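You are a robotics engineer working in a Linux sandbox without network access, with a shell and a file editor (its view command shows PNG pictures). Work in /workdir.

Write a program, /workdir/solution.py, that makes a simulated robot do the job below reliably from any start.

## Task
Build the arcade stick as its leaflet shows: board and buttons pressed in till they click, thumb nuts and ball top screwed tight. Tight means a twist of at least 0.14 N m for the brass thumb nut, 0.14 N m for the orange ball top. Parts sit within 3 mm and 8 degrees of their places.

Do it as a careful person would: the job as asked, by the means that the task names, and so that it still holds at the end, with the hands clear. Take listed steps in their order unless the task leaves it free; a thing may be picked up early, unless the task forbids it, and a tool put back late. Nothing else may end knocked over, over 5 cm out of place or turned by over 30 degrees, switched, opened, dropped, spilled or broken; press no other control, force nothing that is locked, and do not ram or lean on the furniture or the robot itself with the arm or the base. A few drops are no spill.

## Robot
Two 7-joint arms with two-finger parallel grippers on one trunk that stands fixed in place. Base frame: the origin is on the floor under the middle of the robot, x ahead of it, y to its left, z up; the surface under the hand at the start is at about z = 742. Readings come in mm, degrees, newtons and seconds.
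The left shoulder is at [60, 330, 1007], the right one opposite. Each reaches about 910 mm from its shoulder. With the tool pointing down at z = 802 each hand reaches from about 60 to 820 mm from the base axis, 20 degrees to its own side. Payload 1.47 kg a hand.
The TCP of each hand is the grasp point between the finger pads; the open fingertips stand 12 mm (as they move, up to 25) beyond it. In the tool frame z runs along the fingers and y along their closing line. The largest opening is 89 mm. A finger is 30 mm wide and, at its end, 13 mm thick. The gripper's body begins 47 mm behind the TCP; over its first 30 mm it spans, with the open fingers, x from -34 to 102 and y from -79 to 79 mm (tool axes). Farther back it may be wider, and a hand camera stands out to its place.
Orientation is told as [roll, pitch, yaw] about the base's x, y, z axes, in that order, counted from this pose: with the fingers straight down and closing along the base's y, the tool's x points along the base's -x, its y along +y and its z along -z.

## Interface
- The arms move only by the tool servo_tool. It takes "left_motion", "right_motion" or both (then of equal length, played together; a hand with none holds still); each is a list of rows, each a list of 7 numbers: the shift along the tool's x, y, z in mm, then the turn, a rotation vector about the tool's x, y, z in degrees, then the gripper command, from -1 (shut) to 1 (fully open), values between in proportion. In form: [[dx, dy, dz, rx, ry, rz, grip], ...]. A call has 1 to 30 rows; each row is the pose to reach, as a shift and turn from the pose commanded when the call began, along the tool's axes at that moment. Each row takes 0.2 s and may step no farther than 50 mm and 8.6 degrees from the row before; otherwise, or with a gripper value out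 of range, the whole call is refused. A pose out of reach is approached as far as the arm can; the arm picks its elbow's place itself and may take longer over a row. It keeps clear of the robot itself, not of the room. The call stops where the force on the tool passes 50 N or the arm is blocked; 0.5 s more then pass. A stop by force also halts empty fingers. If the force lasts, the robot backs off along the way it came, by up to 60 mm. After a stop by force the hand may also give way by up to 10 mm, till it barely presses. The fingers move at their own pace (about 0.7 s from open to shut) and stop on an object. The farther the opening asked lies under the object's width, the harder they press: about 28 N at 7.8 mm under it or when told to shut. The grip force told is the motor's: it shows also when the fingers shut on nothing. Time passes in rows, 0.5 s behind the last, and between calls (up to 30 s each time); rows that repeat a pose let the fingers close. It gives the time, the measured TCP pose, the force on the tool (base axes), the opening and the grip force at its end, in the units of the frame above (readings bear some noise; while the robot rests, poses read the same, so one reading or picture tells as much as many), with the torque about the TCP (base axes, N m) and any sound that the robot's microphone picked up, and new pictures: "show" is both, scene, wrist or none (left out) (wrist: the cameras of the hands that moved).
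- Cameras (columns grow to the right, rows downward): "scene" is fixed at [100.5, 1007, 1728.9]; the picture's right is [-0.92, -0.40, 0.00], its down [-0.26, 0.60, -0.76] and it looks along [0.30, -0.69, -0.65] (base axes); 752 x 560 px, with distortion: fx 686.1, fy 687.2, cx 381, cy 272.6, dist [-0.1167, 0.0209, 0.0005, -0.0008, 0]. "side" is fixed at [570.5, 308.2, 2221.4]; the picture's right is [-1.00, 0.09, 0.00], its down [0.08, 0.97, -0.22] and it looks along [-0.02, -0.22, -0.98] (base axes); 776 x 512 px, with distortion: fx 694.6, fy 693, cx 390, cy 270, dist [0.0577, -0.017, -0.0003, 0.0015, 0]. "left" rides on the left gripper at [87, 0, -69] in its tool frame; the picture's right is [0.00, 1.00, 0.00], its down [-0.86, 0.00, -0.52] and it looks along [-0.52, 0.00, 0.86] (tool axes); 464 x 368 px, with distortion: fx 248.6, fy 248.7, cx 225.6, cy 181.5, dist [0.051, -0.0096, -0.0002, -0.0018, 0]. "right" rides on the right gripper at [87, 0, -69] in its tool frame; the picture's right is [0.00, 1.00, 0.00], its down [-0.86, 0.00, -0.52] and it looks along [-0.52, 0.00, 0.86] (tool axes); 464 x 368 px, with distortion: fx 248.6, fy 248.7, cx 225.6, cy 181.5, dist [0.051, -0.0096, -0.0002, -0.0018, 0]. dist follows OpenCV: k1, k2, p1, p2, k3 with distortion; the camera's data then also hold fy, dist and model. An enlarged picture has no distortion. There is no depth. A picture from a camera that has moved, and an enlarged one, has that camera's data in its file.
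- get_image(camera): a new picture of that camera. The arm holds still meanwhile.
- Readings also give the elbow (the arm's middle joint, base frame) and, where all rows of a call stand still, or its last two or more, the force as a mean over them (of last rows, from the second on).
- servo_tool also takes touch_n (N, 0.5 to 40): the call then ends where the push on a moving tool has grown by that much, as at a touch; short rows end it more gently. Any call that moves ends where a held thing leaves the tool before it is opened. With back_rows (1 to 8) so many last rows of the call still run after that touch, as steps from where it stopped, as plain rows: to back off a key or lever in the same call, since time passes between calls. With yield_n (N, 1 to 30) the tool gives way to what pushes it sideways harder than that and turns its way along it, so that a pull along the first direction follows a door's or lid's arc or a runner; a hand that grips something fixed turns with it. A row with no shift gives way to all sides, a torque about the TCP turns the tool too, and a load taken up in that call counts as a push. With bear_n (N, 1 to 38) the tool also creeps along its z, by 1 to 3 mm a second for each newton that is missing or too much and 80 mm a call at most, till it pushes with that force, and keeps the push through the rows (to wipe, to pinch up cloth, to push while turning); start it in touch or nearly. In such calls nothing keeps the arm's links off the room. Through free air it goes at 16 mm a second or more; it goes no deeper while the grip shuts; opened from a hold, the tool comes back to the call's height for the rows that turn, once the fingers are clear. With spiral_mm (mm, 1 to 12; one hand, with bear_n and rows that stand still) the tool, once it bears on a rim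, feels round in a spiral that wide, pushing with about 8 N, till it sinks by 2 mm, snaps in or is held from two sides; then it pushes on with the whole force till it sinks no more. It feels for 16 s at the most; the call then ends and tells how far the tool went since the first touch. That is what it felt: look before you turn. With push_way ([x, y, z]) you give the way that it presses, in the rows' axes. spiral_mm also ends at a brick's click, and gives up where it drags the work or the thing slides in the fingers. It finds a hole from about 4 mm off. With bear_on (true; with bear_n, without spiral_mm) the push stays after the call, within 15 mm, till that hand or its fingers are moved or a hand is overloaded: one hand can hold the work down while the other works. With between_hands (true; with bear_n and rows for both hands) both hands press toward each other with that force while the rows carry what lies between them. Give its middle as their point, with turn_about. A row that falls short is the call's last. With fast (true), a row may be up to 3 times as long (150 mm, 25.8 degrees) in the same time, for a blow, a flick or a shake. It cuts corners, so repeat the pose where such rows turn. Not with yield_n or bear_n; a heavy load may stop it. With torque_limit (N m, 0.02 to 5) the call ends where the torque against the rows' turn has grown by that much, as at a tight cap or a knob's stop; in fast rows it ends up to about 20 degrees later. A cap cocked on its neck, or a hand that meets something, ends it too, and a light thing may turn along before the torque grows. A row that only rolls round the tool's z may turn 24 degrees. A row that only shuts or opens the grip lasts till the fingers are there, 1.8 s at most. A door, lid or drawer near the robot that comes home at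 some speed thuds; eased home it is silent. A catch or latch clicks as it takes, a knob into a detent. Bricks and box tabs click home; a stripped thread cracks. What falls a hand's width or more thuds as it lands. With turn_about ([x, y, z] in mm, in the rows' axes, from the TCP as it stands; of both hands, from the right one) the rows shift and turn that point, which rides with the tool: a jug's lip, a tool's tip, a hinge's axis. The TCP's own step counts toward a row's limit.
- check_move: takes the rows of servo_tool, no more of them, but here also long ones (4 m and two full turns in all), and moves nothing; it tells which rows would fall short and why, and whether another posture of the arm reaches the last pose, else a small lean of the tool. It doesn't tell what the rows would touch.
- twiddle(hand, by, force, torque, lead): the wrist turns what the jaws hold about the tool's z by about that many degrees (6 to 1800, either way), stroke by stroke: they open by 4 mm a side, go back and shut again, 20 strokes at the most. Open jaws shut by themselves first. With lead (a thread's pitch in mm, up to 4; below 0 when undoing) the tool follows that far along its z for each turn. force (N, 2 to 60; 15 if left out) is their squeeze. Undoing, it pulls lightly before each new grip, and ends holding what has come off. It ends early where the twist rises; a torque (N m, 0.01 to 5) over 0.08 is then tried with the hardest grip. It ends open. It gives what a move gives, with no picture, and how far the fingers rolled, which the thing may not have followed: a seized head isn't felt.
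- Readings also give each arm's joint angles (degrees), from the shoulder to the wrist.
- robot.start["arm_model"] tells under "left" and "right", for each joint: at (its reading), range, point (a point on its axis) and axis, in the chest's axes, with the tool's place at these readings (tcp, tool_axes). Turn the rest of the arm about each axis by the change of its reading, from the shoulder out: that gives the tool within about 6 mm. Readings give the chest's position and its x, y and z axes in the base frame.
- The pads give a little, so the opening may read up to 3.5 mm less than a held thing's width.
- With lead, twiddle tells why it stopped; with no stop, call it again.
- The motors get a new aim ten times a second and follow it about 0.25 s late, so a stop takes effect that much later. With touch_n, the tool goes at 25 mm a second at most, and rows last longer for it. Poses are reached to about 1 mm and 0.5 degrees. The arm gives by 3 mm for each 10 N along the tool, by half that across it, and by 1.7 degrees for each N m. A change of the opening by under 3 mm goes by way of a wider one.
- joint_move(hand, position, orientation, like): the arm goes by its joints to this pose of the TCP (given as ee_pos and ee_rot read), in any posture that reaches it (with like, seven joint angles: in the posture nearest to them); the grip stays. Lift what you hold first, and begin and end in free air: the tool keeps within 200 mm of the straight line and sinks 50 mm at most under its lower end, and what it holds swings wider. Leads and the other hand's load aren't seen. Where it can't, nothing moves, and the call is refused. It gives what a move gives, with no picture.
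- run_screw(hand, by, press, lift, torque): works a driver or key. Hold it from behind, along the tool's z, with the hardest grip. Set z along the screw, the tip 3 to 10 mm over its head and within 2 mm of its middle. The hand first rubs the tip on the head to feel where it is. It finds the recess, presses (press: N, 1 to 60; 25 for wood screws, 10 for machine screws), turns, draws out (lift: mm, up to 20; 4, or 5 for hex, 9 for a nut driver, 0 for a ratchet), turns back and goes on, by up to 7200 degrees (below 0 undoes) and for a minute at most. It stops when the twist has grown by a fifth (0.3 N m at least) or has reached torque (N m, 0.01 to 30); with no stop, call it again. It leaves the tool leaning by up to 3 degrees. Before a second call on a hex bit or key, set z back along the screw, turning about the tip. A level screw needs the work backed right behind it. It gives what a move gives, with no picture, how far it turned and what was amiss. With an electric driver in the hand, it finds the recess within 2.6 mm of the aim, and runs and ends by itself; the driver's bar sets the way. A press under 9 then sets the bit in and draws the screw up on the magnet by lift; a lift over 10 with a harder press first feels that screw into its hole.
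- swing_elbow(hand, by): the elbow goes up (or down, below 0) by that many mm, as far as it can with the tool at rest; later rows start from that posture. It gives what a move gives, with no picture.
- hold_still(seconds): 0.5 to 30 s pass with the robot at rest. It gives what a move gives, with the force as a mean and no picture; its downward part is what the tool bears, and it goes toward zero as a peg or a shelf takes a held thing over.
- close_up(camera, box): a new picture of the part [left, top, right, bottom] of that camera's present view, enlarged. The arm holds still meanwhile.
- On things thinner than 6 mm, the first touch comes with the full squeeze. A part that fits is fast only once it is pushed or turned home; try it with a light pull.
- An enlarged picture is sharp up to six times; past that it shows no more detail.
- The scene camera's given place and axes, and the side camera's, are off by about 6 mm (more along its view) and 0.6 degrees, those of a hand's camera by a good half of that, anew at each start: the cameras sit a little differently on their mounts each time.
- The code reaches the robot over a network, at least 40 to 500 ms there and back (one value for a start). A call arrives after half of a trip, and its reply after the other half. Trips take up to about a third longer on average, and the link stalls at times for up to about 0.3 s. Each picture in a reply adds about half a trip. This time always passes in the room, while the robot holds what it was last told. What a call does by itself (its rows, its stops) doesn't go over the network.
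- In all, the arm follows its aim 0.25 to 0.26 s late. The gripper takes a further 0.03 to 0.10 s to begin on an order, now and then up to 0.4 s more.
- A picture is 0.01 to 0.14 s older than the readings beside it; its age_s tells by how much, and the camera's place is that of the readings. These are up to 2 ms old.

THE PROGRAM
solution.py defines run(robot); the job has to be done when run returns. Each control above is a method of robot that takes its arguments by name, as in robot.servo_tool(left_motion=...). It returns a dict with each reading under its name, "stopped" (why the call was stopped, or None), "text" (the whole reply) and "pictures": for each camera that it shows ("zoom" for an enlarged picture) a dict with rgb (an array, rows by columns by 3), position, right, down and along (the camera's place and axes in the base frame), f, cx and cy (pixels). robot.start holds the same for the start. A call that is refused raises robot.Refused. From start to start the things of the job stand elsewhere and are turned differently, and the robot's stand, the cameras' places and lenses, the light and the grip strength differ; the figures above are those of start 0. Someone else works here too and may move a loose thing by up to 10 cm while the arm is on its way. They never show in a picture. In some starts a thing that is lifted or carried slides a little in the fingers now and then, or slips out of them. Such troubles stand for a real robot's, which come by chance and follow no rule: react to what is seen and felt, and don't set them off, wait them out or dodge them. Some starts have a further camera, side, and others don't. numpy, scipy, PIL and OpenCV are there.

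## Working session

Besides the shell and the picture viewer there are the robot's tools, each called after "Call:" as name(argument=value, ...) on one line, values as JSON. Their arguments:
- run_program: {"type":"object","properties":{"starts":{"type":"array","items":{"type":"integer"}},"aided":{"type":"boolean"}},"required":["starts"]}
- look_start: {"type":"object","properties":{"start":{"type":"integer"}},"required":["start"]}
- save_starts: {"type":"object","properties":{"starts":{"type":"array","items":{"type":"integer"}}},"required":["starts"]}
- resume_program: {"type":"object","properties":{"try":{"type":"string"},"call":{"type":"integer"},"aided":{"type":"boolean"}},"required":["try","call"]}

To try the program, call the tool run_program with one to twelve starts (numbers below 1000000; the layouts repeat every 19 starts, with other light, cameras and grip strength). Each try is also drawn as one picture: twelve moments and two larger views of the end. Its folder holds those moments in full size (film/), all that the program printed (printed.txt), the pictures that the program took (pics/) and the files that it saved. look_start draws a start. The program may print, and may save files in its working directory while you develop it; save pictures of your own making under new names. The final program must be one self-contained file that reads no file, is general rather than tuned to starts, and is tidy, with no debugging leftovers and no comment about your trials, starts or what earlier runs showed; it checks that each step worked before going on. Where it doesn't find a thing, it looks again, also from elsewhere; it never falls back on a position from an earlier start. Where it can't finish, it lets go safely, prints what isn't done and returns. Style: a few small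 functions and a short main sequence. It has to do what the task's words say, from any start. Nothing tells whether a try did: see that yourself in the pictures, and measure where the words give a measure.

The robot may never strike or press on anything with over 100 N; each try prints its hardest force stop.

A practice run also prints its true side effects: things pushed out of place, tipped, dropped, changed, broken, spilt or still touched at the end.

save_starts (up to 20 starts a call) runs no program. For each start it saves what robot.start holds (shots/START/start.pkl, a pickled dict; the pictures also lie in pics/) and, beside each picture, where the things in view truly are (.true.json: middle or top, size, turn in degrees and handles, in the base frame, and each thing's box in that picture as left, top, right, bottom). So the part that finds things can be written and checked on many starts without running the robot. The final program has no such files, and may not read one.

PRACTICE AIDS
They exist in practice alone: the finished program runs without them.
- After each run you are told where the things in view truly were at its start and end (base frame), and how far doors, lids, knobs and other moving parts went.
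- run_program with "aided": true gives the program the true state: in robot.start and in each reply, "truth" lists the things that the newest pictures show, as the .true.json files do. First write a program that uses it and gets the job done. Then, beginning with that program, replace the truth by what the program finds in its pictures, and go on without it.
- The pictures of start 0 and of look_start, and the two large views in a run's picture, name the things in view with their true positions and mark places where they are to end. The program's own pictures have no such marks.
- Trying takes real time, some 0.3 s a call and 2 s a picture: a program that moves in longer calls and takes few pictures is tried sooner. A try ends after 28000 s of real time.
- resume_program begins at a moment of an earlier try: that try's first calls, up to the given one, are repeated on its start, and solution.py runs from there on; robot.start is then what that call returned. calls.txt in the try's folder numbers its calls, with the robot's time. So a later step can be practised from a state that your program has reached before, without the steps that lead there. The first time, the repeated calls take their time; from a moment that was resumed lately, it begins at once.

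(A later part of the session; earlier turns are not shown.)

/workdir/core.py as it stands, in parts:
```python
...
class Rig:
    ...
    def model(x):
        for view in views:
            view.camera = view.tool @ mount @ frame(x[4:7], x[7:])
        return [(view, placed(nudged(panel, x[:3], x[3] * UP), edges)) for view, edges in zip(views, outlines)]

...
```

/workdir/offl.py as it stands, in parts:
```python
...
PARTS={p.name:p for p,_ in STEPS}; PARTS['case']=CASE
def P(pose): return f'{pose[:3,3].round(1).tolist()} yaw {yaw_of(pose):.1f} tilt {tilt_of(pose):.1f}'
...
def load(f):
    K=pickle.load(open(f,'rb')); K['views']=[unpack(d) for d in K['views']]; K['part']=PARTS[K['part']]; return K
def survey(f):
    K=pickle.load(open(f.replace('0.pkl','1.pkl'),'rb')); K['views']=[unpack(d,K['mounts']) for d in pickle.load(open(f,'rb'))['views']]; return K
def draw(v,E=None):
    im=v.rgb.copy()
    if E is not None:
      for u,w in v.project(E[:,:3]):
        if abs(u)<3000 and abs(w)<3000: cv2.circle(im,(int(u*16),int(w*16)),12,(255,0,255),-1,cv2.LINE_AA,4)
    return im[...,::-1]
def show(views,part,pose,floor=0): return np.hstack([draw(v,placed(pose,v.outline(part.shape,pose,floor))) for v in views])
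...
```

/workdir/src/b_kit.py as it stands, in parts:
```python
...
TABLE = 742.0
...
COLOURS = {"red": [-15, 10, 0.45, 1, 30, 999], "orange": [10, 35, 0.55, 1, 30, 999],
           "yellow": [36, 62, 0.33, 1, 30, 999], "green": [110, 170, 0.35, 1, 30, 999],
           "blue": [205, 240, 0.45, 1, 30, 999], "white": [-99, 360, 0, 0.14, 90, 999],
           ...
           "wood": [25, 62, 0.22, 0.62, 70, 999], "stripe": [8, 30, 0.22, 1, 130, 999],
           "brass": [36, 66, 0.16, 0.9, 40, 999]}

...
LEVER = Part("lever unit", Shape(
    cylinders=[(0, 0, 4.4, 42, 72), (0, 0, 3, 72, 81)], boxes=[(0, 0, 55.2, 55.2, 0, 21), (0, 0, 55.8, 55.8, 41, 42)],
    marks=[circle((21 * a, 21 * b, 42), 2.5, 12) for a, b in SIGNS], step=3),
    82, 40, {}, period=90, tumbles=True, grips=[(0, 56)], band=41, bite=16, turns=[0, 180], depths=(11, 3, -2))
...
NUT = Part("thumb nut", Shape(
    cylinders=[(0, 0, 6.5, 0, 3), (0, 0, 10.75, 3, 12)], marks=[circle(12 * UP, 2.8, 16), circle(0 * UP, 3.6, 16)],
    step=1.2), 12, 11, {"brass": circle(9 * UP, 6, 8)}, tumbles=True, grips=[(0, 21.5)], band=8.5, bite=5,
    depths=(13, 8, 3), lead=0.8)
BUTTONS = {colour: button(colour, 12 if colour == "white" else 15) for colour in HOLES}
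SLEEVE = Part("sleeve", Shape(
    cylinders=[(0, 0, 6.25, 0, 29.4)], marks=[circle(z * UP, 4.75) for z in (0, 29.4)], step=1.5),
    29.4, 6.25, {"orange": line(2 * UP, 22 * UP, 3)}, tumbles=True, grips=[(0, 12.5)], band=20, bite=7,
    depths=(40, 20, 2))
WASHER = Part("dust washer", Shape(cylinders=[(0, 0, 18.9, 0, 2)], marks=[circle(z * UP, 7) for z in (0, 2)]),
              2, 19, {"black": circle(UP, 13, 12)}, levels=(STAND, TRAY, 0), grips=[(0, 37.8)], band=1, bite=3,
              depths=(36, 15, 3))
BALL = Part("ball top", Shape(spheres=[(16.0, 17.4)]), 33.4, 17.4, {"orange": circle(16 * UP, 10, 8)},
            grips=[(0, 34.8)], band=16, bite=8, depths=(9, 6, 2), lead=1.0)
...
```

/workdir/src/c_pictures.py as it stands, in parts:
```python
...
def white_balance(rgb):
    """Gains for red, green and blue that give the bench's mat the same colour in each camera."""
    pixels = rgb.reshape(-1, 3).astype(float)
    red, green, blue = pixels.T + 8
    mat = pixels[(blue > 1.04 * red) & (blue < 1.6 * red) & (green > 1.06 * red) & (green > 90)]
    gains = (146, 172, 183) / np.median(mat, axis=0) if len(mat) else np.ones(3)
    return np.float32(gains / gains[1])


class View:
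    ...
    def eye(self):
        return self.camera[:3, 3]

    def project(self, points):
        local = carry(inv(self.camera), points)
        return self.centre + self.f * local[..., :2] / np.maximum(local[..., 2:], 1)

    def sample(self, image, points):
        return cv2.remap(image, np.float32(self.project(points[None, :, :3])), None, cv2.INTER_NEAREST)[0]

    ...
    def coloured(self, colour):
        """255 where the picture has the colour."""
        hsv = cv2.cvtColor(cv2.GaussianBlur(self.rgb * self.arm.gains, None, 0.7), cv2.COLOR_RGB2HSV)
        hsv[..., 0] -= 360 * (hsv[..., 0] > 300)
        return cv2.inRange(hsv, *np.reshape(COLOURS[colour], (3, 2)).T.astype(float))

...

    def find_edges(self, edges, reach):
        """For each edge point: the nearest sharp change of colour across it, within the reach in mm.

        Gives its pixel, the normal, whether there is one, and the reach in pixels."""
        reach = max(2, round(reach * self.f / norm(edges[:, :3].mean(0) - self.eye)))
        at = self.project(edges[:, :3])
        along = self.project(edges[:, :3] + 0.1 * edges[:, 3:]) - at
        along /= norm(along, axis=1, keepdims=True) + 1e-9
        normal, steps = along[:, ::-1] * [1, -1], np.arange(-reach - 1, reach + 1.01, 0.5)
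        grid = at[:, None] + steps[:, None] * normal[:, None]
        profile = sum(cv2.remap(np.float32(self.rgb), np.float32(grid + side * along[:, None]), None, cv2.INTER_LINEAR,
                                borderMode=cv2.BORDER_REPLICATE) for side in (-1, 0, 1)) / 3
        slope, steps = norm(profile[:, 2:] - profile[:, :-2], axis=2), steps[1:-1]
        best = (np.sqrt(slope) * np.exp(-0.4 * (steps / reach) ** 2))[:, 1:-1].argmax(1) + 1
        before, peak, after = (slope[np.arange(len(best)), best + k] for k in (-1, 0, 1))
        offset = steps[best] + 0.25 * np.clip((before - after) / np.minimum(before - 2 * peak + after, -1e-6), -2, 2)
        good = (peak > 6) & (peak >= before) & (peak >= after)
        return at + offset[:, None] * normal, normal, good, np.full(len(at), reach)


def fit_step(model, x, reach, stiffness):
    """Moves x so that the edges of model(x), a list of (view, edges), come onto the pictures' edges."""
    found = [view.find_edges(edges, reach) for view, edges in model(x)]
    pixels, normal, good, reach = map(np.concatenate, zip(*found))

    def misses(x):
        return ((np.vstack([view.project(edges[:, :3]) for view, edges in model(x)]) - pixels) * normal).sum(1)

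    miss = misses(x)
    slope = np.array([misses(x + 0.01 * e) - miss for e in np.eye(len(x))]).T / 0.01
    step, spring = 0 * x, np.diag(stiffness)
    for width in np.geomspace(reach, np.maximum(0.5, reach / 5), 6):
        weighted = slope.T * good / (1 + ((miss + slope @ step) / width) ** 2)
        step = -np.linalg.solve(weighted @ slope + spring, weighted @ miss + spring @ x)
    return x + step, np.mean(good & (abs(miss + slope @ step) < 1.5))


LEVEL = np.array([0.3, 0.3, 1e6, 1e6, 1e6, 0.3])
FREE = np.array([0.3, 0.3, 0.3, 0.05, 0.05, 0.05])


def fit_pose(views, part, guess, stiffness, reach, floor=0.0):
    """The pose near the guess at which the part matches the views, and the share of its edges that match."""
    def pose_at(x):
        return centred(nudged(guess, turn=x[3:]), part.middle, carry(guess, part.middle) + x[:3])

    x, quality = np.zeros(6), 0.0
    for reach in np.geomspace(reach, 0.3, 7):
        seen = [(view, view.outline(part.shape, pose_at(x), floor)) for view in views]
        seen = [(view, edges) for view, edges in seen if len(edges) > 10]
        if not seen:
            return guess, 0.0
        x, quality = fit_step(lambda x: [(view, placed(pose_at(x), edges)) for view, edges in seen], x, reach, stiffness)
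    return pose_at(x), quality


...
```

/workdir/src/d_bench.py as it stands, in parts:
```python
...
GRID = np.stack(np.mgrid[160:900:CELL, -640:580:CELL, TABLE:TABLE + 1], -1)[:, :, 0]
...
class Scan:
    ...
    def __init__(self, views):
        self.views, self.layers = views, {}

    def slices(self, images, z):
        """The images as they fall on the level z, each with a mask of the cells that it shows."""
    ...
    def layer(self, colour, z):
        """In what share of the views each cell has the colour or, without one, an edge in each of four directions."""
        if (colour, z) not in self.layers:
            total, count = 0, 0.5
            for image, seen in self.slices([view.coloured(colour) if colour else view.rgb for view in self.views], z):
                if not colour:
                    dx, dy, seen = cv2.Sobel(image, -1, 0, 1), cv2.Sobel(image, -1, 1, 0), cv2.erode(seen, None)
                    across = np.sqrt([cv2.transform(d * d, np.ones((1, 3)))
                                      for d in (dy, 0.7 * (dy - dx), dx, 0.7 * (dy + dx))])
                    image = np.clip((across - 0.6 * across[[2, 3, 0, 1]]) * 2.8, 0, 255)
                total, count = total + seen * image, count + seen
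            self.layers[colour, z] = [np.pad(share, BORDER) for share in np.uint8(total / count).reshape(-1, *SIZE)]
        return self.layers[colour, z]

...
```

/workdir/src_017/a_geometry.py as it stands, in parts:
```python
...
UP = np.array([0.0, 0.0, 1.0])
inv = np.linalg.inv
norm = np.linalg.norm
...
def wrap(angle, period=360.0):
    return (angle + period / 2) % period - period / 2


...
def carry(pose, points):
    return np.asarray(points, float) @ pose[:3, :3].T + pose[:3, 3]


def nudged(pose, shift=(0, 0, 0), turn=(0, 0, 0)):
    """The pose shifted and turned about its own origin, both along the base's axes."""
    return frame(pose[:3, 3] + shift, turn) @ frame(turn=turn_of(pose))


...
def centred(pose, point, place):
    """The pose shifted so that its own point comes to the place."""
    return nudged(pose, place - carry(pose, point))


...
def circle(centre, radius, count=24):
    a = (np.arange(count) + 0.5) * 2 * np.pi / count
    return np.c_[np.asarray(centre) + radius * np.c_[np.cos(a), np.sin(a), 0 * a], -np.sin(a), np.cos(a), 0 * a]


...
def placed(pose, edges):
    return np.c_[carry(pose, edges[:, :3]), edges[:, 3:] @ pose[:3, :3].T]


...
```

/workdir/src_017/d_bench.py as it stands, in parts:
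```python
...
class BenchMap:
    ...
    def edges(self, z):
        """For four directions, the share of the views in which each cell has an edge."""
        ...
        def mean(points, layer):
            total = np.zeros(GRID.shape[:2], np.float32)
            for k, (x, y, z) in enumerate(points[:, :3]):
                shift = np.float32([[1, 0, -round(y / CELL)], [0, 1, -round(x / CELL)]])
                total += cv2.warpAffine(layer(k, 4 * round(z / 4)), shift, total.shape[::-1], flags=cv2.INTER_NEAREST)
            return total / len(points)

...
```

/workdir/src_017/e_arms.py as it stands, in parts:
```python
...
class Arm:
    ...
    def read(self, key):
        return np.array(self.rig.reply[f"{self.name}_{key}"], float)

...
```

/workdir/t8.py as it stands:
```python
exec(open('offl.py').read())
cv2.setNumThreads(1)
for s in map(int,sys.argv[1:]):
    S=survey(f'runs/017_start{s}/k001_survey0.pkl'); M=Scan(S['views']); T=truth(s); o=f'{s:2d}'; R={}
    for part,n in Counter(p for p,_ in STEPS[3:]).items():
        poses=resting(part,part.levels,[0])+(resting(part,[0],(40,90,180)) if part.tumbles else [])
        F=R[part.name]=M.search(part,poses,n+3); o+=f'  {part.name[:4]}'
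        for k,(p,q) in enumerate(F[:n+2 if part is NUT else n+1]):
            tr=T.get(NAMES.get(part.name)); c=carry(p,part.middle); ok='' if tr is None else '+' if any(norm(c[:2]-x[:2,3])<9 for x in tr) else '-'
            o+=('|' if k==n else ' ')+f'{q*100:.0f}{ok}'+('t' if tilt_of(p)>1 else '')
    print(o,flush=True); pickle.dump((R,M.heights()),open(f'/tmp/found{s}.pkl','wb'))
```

View /workdir/v/a.png

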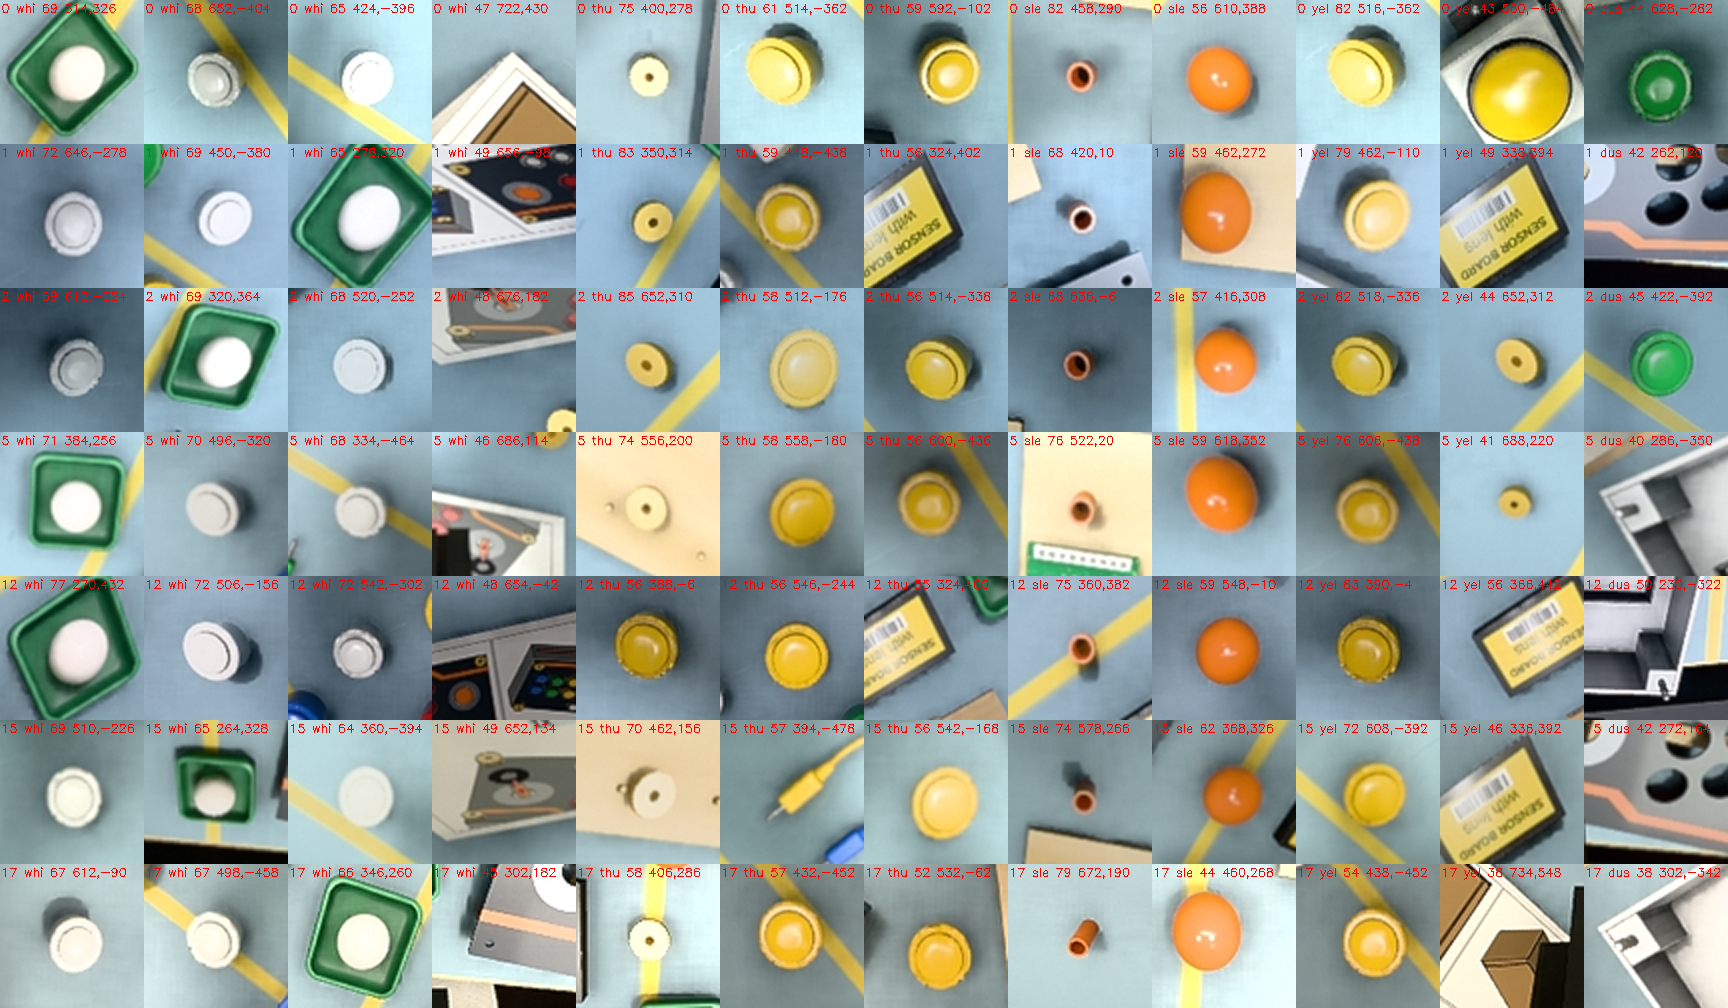

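```bash
cd /workdir && cat > t9.py <<'E'
exec(open('offl.py').read())
for s in (0,1,2,4,5,11,12,13,15,17):
    S=survey(f'runs/017_start{s}/k001_survey0.pkl'); R,H=pickle.load(open(f'/tmp/found{s}.pkl','rb'))
    for arm in ('left','right'):
        V=[v for v in S['views'] if v.arm.name==arm]; g=V[0].arm.gains; o=f'{s:2d} {arm[0]} {g[[0,2]]} {white_balance(np.vstack([v.rgb for v in V]))[[0,2]]}'
        for n,c in (('yellow button',2),('thumb nut',3),('red button',2),('ball top',1),('sleeve',1),('white button',3)):
            px=[]
            for p,q in R[n][:c]:
                for v in V:
                    E=placed(p,list(PARTS[n].spots.values())[0]); ok=v.sample(v.clear,E)>0
                    px+=list(v.sample(v.rgb,E)[ok])
            if not px: continue
            h=cv2.cvtColor(np.float32(np.array(px)[None]*g),cv2.COLOR_RGB2HSV)[0]; h[:,0]=wrap(h[:,0]); a=np.percentile(h,[15,85],axis=0)
            o+=f' | {n[:3]} '+(f'h{a[0,0]:.0f}-{a[1,0]:.0f} ' if n[0]!='w' else '')+f's{a[0,1]*100:.0f}-{a[1,1]*100:.0f}'
        print(o)
S=survey(f'runs/017_start12/k001_survey0.pkl'); c=np.array([733,323,750.]); ims=[]
for v in S['views']:
    u=v.project(c)
    if 0<u[0]<464 and 0<u[1]<374 and carry(inv(v.camera),c)[2]>50:
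        im=draw(v).copy(); cv2.circle(im,tuple(np.int32(u).tolist()),14,(0,0,255),1); ims.append(im)
print(len(ims)); ims+=[0*ims[0]]*8; cv2.imwrite('v/a.png',np.vstack([np.hstack(ims[:4]),np.hstack(ims[4:8])]))
E
python3 t9.py
```

```text
 0 l [0.98 1.02] [0.98 1.02] | yel h47-55 s44-61 | thu h44-48 s37-74 | bal h26-30 s75-98 | sle h20-29 s76-96 | whi s2-4
 0 r [1.02 1.02] [1.03 1.02] | yel h46-55 s42-87 | thu h45-49 s68-84 | red h1-2 s60-90 | whi s2-3
 1 l [1.03 0.94] [1.04 0.94] | yel h44-48 s40-82 | thu h44-47 s33-67 | red h-1-1 s64-89 | bal h24-30 s73-97 | sle h20-26 s64-86 | whi s4-8
 1 r [1.02 0.94] [1.02 0.93] | yel h43-47 s47-91 | thu h42-45 s28-66 | red h-1-1 s65-90 | bal h27-28 s83-89 | sle h16-27 s74-89 | whi s4-6
 2 l [1.03 0.97] [1.03 0.97] | yel h45-50 s44-83 | thu h43-48 s23-62 | red h1-1 s66-90 | bal h24-30 s69-94 | sle h18-27 s50-96 | whi s5-6
 2 r [1.03 0.96] [1.05 0.96] | yel h44-48 s47-91 | thu h44-46 s30-60 | red h0-2 s71-99 | sle h20-29 s76-94 | whi s2-4
 4 l [1.05 1.01] [1.04 1.01] | yel h44-46 s61-81 | thu h40-45 s30-68 | red h1-3 s74-96 | bal h25-30 s80-96 | sle h25-29 s83-96 | whi s5-7
 4 r [1.01 1.02] [1.02 1.02] | yel h44-49 s56-96 | thu h43-47 s41-74 | red h1-3 s83-100 | bal h24-27 s68-80 | sle h29-30 s95-97 | whi s1-4
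 5 l [1.01 1.  ] [1.01 1.  ] | yel h45-56 s35-63 | thu h43-52 s23-64 | red h1-1 s60-86 | bal h24-29 s65-92 | sle h25-29 s82-96 | whi s2-4
 5 r [0.98 1.02] [0.99 1.02] | yel h42-47 s45-84 | thu h42-45 s37-66 | red h1-2 s63-90 | bal h24-24 s75-75 | sle h26-29 s66-96 | whi s1-3
11 l [1.03 0.99] [1.03 0.99] | yel h44-47 s69-100 | thu h41-44 s28-63 | red h0-1 s83-100 | bal h23-27 s67-86 | sle h27-29 s87-93 | whi s5-7
11 r [1.01 0.99] [1.02 0.99] | yel h44-47 s64-94 | thu h43-44 s62-67 | red h0-2 s64-96 | bal h21-27 s60-85 | sle h24-29 s70-95 | whi s3-7
12 l [1.   0.98] [1.   0.97] | yel h42-50 s38-66 | thu h42-45 s26-69 | red h-0-1 s61-86 | bal h23-27 s61-86 | sle h27-31 s86-97 | whi s3-9
12 r [0.98 0.97] [0.98 0.97] | yel h43-48 s49-94 | thu h43-44 s64-70 | red h-0-1 s64-95 | bal h22-28 s66-90 | whi s3-4
13 l [0.99 1.  ] [0.99 1.  ] | yel h42-45 s44-82 | thu h41-44 s24-66 | red h1-2 s82-97 | bal h22-29 s65-96 | sle h24-28 s72-95 | whi s2-9
13 r [1.   0.98] [1.01 0.98] | yel h46-53 s39-84 | thu h44-51 s39-69 | red h1-2 s60-92 | sle h28-29 s90-95 | whi s2-2
15 l [0.99 1.03] [0.99 1.04] | yel h42-44 s36-60 | thu h40-44 s15-53 | red h0-1 s53-69 | bal h22-29 s64-94 | sle h26-29 s74-95 | whi s2-7
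15 r [1.   1.05] [1.   1.06] | yel h41-44 s37-65 | thu h41-45 s23-66 | red h-1-2 s54-84 | sle h28-29 s91-93 | whi s1-4
17 l [0.95 1.06] [0.95 1.06] | yel h45-66 s27-66 | thu h45-80 s11-63 | red h-1-1 s50-85 | bal h24-31 s54-81 | sle h26-30 s86-95 | whi s3-11
17 r [0.94 1.06] [0.94 1.06] | yel h44-53 s39-83 | thu h44-45 s32-68 | red h-1-2 s56-89 | sle h29-29 s89-92 | whi s2-8
7
```

View /workdir/v/a.png

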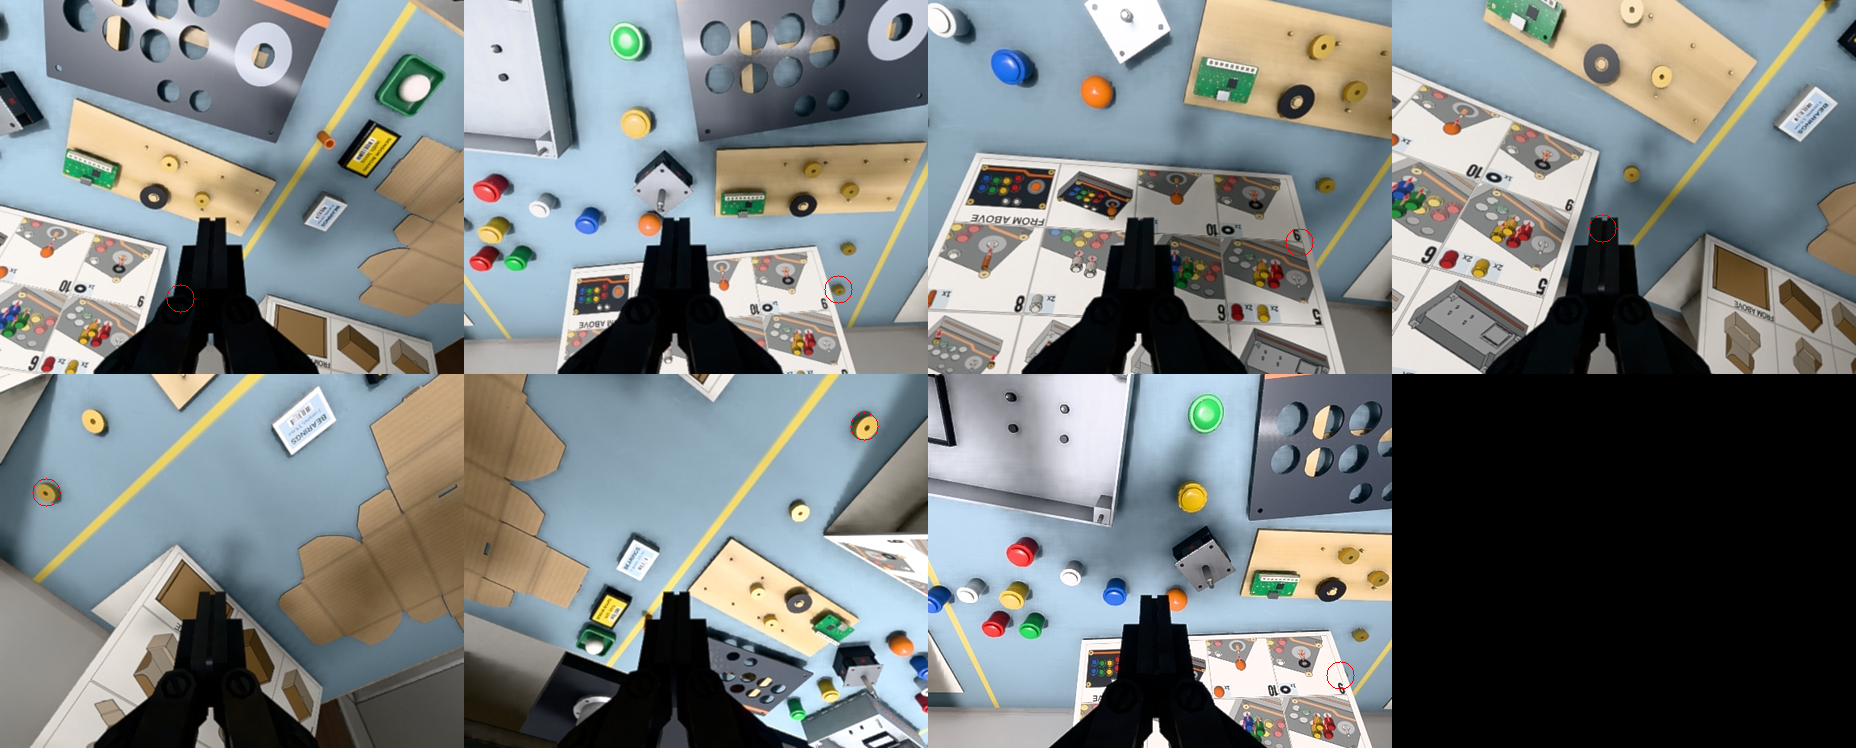

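```bash
cd /workdir && python3 - <<'E'
p='/workdir/src/c_pictures.py'; s=open(p).read()
s=s.replace("return np.float32(gains / gains[1])","return np.float32(gains / gains.min())")
s=s.replace("cv2.GaussianBlur(self.rgb * self.arm.gains, None, 0.7)","cv2.GaussianBlur(np.minimum(self.rgb * self.arm.gains, 255), None, 0.7)")
open(p,'w').write(s)
p='/workdir/src/b_kit.py'; s=open(p).read()
s=s.replace('"yellow": [36, 62, 0.33, 1, 30, 999]','"yellow": [36, 66, 0.25, 1, 30, 999]').replace('"brass": [36, 66, 0.16, 0.9, 40, 999]','"brass": [34, 70, 0.1, 0.9, 40, 999]')
open(p,'w').write(s)
p='/workdir/src/d_bench.py'; s=open(p).read()
s=s.replace('''        self.views, self.layers = views, {}
''','''        self.views, self.layers = views, {}
        self.steepness = [np.uint8(255 * ((view.eye[2] - TABLE) / norm(GRID - view.eye, axis=2)) ** 3) for view in views]
''')
s=s.replace('''            total, count = 0, 0.5
            for image, seen in self.slices([view.coloured(colour) if colour else view.rgb for view in self.views], z):
''','''            total, count, images = 0, 30, [view.coloured(colour) if colour else view.rgb for view in self.views]
            for (image, seen), weight in zip(self.slices(images, z), self.steepness):
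''').replace("total, count = total + seen * image, count + seen","total, count = total + seen * weight * image, count + seen * weight")
open(p,'w').write(s)
E
sed -i 's/gains=np.float32(d\[.gains.\]))/gains=np.float32(d["gains"]\/min(d["gains"])))/' offl.py
(python3 t8.py 0 1 2 4 5 > /tmp/a.txt 2>&1 & python3 t8.py 11 12 13 15 17 > /tmp/b.txt 2>&1; wait); cat /tmp/a.txt /tmp/b.txt
```

```text
 0  thum 94+ 93+ 89+ 87+|68- 65-  red  90+ 84+|49-  yell 91+ 90+|56-  gree 92+ 89+|55-  blue 92 91|34t  whit 76 76|71  slee 87+|63-  dust 73+|44-  ball 93|19
 1  thum 96+ 94+ 92+ 92+|66- 63-  red  94+ 92+|50-  yell 91+ 90+|56-  gree 92+ 90+|63-  blue 91 86|39  whit 77 76|74  slee 64+|61-  dust 72+|44-  ball 89|23
 2  thum 95+ 95+ 94+ 92+|63- 63-  red  93+ 88+|46-  yell 90+ 89+|52-t  gree 91+ 89+|54-  blue 90 86|33  whit 75 73|72  slee 70+|60-  dust 64+|47-  ball 90|17
 4  thum 93+ 92+ 83+ 83+|69- 61-t  red  69+ 57+|36-t  yell 90+ 90+|55-  gree 89+ 80+|59-t  blue 90 89|31t  whit 85 79|72  slee 87+|73-  dust 90+|43-  ball 88|24
 5  thum 95+ 92+ 86+ 83+|66- 63-  red  88+ 84+|47-  yell 89+ 87+|46-  gree 93+ 92+|56-  blue 91 90|31t  whit 78 75|75  slee 83+|62-  dust 59+|43-  ball 93|19
11  thum 95+ 95+ 94+ 74+|64- 62-  red  94+ 93+|40-t  yell 93+ 89+|59-t  gree 90+ 86+|52-  blue 92 91|37t  whit 79 79|63  slee 84+|60-  dust 68+|51-  ball 91|21
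12  thum 93+ 87+ 86+ 63-|63- 60+  red  93+ 91+|47-  yell 92+ 91+|60-t  gree 92+ 89+|63-  blue 92 91|46  whit 83 78|76  slee 83+|63-  dust 74+|55-  ball 93|20
13  thum 94+ 94+ 88+ 70+|65- 63-t  red  93+ 90+|50-  yell 91+ 88+|60-t  gree 92+ 91+|52-  blue 87 85|48  whit 76 73|62  slee 78+|51-t  dust 76+|41-  ball 91|20
15  thum 95+ 95+ 90+ 83+|63- 63-  red  92+ 90+|49-  yell 89+ 84+|55-  gree 91+ 89+|63-  blue 92 90|39  whit 74 74|69  slee 79+|66-  dust 72+|47-  ball 87|20
17  thum 71+ 69+ 65+ 65-|62- 58-  red  92+ 90+|44-  yell 86+ 86+|41-  gree 92+ 90+|51-  blue 92 90|31t  whit 75 73|73  slee 83+|45-t  dust 55+|37-  ball 75|18
```

```bash
cd /workdir && python3 - <<'E'
p='/workdir/src/c_pictures.py'; s=open(p).read()
a=s.index('    def find_edges'); b=s.index('LEVEL = np.array')
s=s[:a]+'''    def find_edges(self, edges, reach):
        """For each edge point: the nearest sharp change of colour across it, within the reach in mm.

        Gives its pixel, the normal, whether there is one, and the pixels in a mm."""
        scale = self.f / norm(edges[:, :3].mean(0) - self.eye)
        reach, at = max(2, round(reach * scale)), self.project(edges[:, :3])
        along = self.project(edges[:, :3] + 0.1 * edges[:, 3:]) - at
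        along /= norm(along, axis=1, keepdims=True) + 1e-9
        normal, steps = along[:, ::-1] * [1, -1], np.arange(-reach - 1, reach + 1.01, 0.5)
        grid, image = at[:, None] + steps[:, None] * normal[:, None], np.float32(self.rgb)
        lines = [cv2.remap(image, np.float32(grid + side * along[:, None]), None, cv2.INTER_LINEAR,
                           borderMode=cv2.BORDER_REPLICATE) for side in (-1, 0, 1)]
        profile = sum(lines) / 3
        slope, steps = norm(profile[:, 2:] - profile[:, :-2], axis=2), steps[1:-1]
        slope = np.sqrt(np.maximum(0, slope ** 2 - (K * norm(lines[2] - lines[0], axis=2)[:, 1:-1]) ** 2))
        best = (np.sqrt(slope) * np.exp(-0.4 * (steps / reach) ** 2))[:, 1:-1].argmax(1) + 1
        before, peak, after = (slope[np.arange(len(best)), best + k] for k in (-1, 0, 1))
        offset = steps[best] + 0.25 * np.clip((before - after) / np.minimum(before - 2 * peak + after, -1e-6), -2, 2)
        good = (peak > PEAK) & (peak >= before) & (peak >= after)
        return at + offset[:, None] * normal, normal, good, np.full(len(at), scale)


def fit_step(model, x, reach, stiffness):
    """Moves x so that the edges of model(x), a list of (view, edges), come onto the pictures' edges."""
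    found = [view.find_edges(edges, reach) for view, edges in model(x)]
    pixels, normal, good, scale = map(np.concatenate, zip(*found))

    def misses(x):
        return ((np.vstack([view.project(edges[:, :3]) for view, edges in model(x)]) - pixels) * normal).sum(1)

    miss = misses(x)
    slope = np.array([misses(x + 0.01 * e) - miss for e in np.eye(len(x))]).T / 0.01
    step, spring, reach = 0 * x, np.diag(stiffness), np.maximum(2, reach * scale)
    for width in np.geomspace(reach, np.maximum(0.5, reach / 5), 6):
        weighted = slope.T * good / (1 + ((miss + slope @ step) / width) ** 2)
        step = -np.linalg.solve(weighted @ slope + spring, weighted @ miss + spring @ x)
    return x + step, np.mean(good & (abs(miss + slope @ step) < np.maximum(1.2, TOL * scale)))


K, PEAK, TOL, LAST = 0, 6, 0.3, 0.3
'''+s[b:]
s=s.replace("np.geomspace(reach, 0.3, 7)","np.geomspace(reach, LAST, 7)")
open(p,'w').write(s)
E
cat > t10.py <<'E'
exec(open('offl.py').read())
cv2.setNumThreads(1)
F=sorted(glob.glob('runs/017_start*/k*_id_*.pkl')); D=[load(f)|dict(f=f) for f in F]
print(Counter(d['part'].name for d in D))
FALSE=['start0/k055','start0/k058']
rng=np.random.default_rng(0); tests=[]
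for n in ('case','lever unit','board','top panel','thumb nut','red button'):
    L=[d for d in D if d['part'].name==n and d['q']>0.3 and not any(x in d['f'] for x in FALSE)]
    for k in rng.permutation(len(L))[:14 if 'nut' in n else 8]: tests.append((n,L[k]['views'],L[k]['part'],L[k]['pose'],L[k]['floor']))
for d in D:
    if any(x in d['f'] for x in FALSE): tests.append(('F nut',d['views'],d['part'],d['pose'],0))
L=[d for d in D if d['part'].name=='red button' and d['q']>0.3][:3]
for d in L:
    for p in (NUT,BUTTONS['white'],BALL,SLEEVE,WASHER): tests.append(('F on button',d['views'],p,centred(d['pose'],p.height*UP,carry(d['pose'],30*UP)),0))
L=[d for d in D if d['part'].name=='thumb nut' and d['q']>0.45][:12:4]
for d in L:
    for p in (BUTTONS['white'],BALL,SLEEVE,WASHER): tests.append(('F on nut',d['views'],p,centred(d['pose'],p.height*UP,carry(d['pose'],12*UP)),0))
L=[d for d in D if d['part'].name in('case','top panel')][:12:3]
for d in L: tests.append(('F big',d['views'],d['part'],nudged(d['pose'],(22,15,0),(0,0,8)),0)); tests.append(('F big',d['views'],LEVER,nudged(d['pose'],(22,15,0)),0))
for K,PEAK,TOL,LAST in eval(sys.argv[1]):
    R={}
    for n,V,part,pose,floor in tests: R.setdefault(n,[]).append(fit_pose(V,part,pose,FREE,2,floor)[1])
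    print((K,PEAK,TOL,LAST),' '.join(f'{n[:11]}:{min(q)*100:.0f}/{np.median(q)*100:.0f}/{max(q)*100:.0f}' for n,q in R.items()),flush=True)
E
(python3 t10.py "[(0,6,0,0.3),(0,6,0.3,0.5),(0.7,6,0.3,0.5),(1.2,6,0.3,0.5)]" > /tmp/a.txt 2>&1 & python3 t10.py "[(0.7,6,0.4,0.7),(0.7,4,0.3,0.5),(0.7,9,0.3,0.5),(0.7,6,0.3,0.8)]" > /tmp/b.txt 2>&1; wait); cat /tmp/a.txt /tmp/b.txt
```

```text
Counter({'thumb nut': 92, 'case': 46, 'top panel': 27, 'lever unit': 24, 'board': 21, 'red button': 8})
(0, 6, 0, 0.3) case:64/69/71 lever unit:58/63/65 board:63/66/81 top panel:77/88/91 thumb nut:33/46/56 red button:30/48/67 F nut:19/28/37 F on button:7/19/25 F on nut:3/9/15 F big:6/14/20
(0, 6, 0.3, 0.5) case:64/69/71 lever unit:57/62/66 board:62/65/81 top panel:77/88/91 thumb nut:53/68/79 red button:38/64/83 F nut:27/35/44 F on button:10/26/37 F on nut:5/14/23 F big:6/14/20
(0.7, 6, 0.3, 0.5) case:62/68/71 lever unit:58/62/66 board:63/65/81 top panel:77/89/90 thumb nut:56/68/82 red button:42/66/81 F nut:21/32/42 F on button:7/24/35 F on nut:8/15/21 F big:5/14/18
(1.2, 6, 0.3, 0.5) case:61/67/70 lever unit:55/61/66 board:62/67/80 top panel:76/87/90 thumb nut:52/59/75 red button:38/63/85 F nut:18/29/40 F on button:5/23/34 F on nut:7/12/20 F big:7/12/15
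Counter({'thumb nut': 92, 'case': 46, 'top panel': 27, 'lever unit': 24, 'board': 21, 'red button': 8})
(0.7, 6, 0.4, 0.7) case:62/68/71 lever unit:59/63/66 board:70/72/85 top panel:77/89/90 thumb nut:73/86/93 red button:46/76/89 F nut:25/36/47 F on button:7/29/39 F on nut:10/19/29 F big:6/14/18
(0.7, 4, 0.3, 0.5) case:64/69/71 lever unit:57/63/66 board:62/66/81 top panel:77/89/91 thumb nut:56/69/80 red button:43/64/82 F nut:23/35/46 F on button:7/29/36 F on nut:9/16/25 F big:7/16/21
(0.7, 9, 0.3, 0.5) case:60/67/70 lever unit:57/62/65 board:60/65/81 top panel:76/88/90 thumb nut:57/67/83 red button:37/62/82 F nut:18/29/40 F on button:4/22/32 F on nut:8/12/24 F big:6/11/15
(0.7, 6, 0.3, 0.8) case:62/68/70 lever unit:60/63/69 board:64/68/84 top panel:77/89/90 thumb nut:64/76/88 red button:39/65/88 F nut:21/33/44 F on button:7/25/34 F on nut:9/16/24 F big:6/13/16
```

```bash
cd /workdir && python3 - <<'E'
p='/workdir/src/c_pictures.py'; s=open(p).read()
s=s.replace("K, PEAK, TOL, LAST = 0, 6, 0.3, 0.3\n","").replace("(K * norm","(0.7 * norm").replace("peak > PEAK","peak > 5").replace("TOL * scale","0.4 * scale").replace("reach, LAST, 7","reach, 0.7, 7")
open(p,'w').write(s)
E
cat > t10.py <<'E'
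exec(open('offl.py').read())
F=sorted(glob.glob('runs/017_start*/k*_red.pkl')); ims=[]
for f in F:
    d=load(f); print(f[9:],round(d['q'],2),P(d['pose']),end=' -> ')
    p,q=fit_pose(d['views'],d['part'],d['guess'],FREE,5,d.get('floor',0)); print(round(q,2),P(p))
    if '_id_' in f: ims.append(show(d['views'],d['part'],p,d.get('floor',0)))
cv2.imwrite('v/a.png',np.vstack([np.hstack(ims[k:k+2]) for k in (0,2,4)]))
E
python3 t10.py
```

```text
start11/k061_id_red.pkl 0.59 [474.4, -314.4, 742.0] yaw 0.0 tilt 0.0 -> 0.83 [474.3, -314.5, 742.1] yaw 0.0 tilt 0.4
start11/k062_take_red.pkl 0.7 [474.3, -314.8, 742.0] yaw 0.0 tilt 0.0 -> 0.9 [474.3, -314.9, 742.0] yaw 0.0 tilt 0.3
start11/k063_check_grasp_red.pkl 0.55 [473.8, -314.7, 771.4] yaw -0.0 tilt 0.0 -> 0.77 [473.5, -314.9, 772.7] yaw -0.1 tilt 5.2
start11/k065_check_grasp_red.pkl 0.5 [324.2, -272.9, 809.5] yaw 13.7 tilt 0.2 -> 0.85 [324.0, -273.0, 809.9] yaw 13.7 tilt 0.8
start11/k066_id_red.pkl 0.43 [321.6, -273.0, 800.5] yaw 0.4 tilt 170.5 -> 0.53 [324.5, -270.4, 773.4] yaw -91.4 tilt 5.6
start11/k067_take_red.pkl 0.13 [322.0, -273.2, 800.5] yaw 0.7 tilt 170.5 -> 0.44 [327.8, -273.1, 806.1] yaw -0.1 tilt 178.4
start11/k070_id_red.pkl 0.44 [531.7, -251.7, 742.0] yaw -0.0 tilt 0.0 -> 0.88 [532.1, -252.4, 740.9] yaw -0.1 tilt 0.7
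start11/k071_take_red.pkl 0.67 [531.5, -251.6, 742.0] yaw -0.0 tilt 0.0 -> 0.87 [531.6, -251.7, 742.5] yaw -0.0 tilt 0.7
start11/k072_check_grasp_red.pkl 0.53 [531.6, -251.4, 772.3] yaw -0.0 tilt 0.0 -> 0.76 [531.6, -251.9, 773.2] yaw -0.0 tilt 5.0
start11/k074_check_grasp_red.pkl 0.57 [324.7, -272.4, 811.7] yaw -1.3 tilt 0.1 -> 0.84 [324.7, -271.4, 812.5] yaw -1.3 tilt 0.5
start11/k075_id_red.pkl 0.16 [324.5, -272.7, 768.7] yaw -0.2 tilt 0.0 -> 0.34 [326.5, -271.4, 768.3] yaw -91.2 tilt 8.3
start11/k078_id_red.pkl 0.08 [296.0, -564.2, 767.7] yaw 1.1 tilt 98.2 -> 0.21 [278.0, -583.6, 756.9] yaw 91.0 tilt 100.1
start11/k081_id_red.pkl 0.36 [331.1, -272.1, 831.1] yaw -0.0 tilt 170.3 -> 0.48 [329.5, -271.5, 805.3] yaw 0.0 tilt 3.6
start11/k082_take_red.pkl 0.24 [331.8, -274.1, 831.1] yaw -1.5 tilt 170.3 -> 0.62 [331.3, -280.5, 841.5] yaw -0.4 tilt 170.6
start2/k080_id_red.pkl 0.63 [606.5, -185.3, 742.0] yaw 0.0 tilt 0.0 -> 0.89 [606.3, -185.2, 742.3] yaw 0.0 tilt 0.4
start2/k081_take_red.pkl 0.73 [606.7, -185.9, 742.0] yaw 0.0 tilt 0.0 -> 0.9 [606.8, -186.2, 742.0] yaw 0.0 tilt 0.6
start2/k082_check_grasp_red.pkl 0.52 [607.1, -185.5, 771.1] yaw 0.1 tilt 0.1 -> 0.65 [607.4, -185.9, 772.2] yaw 0.1 tilt 5.3
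start2/k084_check_grasp_red.pkl 0.52 [387.2, -172.2, 808.1] yaw 2.7 tilt 0.1 -> 0.65 [387.3, -172.4, 809.4] yaw 2.7 tilt 5.1
start2/k085_id_red.pkl 0.45 [386.5, -171.7, 802.5] yaw 0.3 tilt 171.0 -> 0.54 [389.2, -169.4, 773.7] yaw -87.3 tilt 5.7
start2/k086_take_red.pkl 0.26 [386.5, -171.2, 802.5] yaw -0.3 tilt 171.0 -> 0.43 [386.2, -174.3, 805.0] yaw 0.2 tilt 174.2
```

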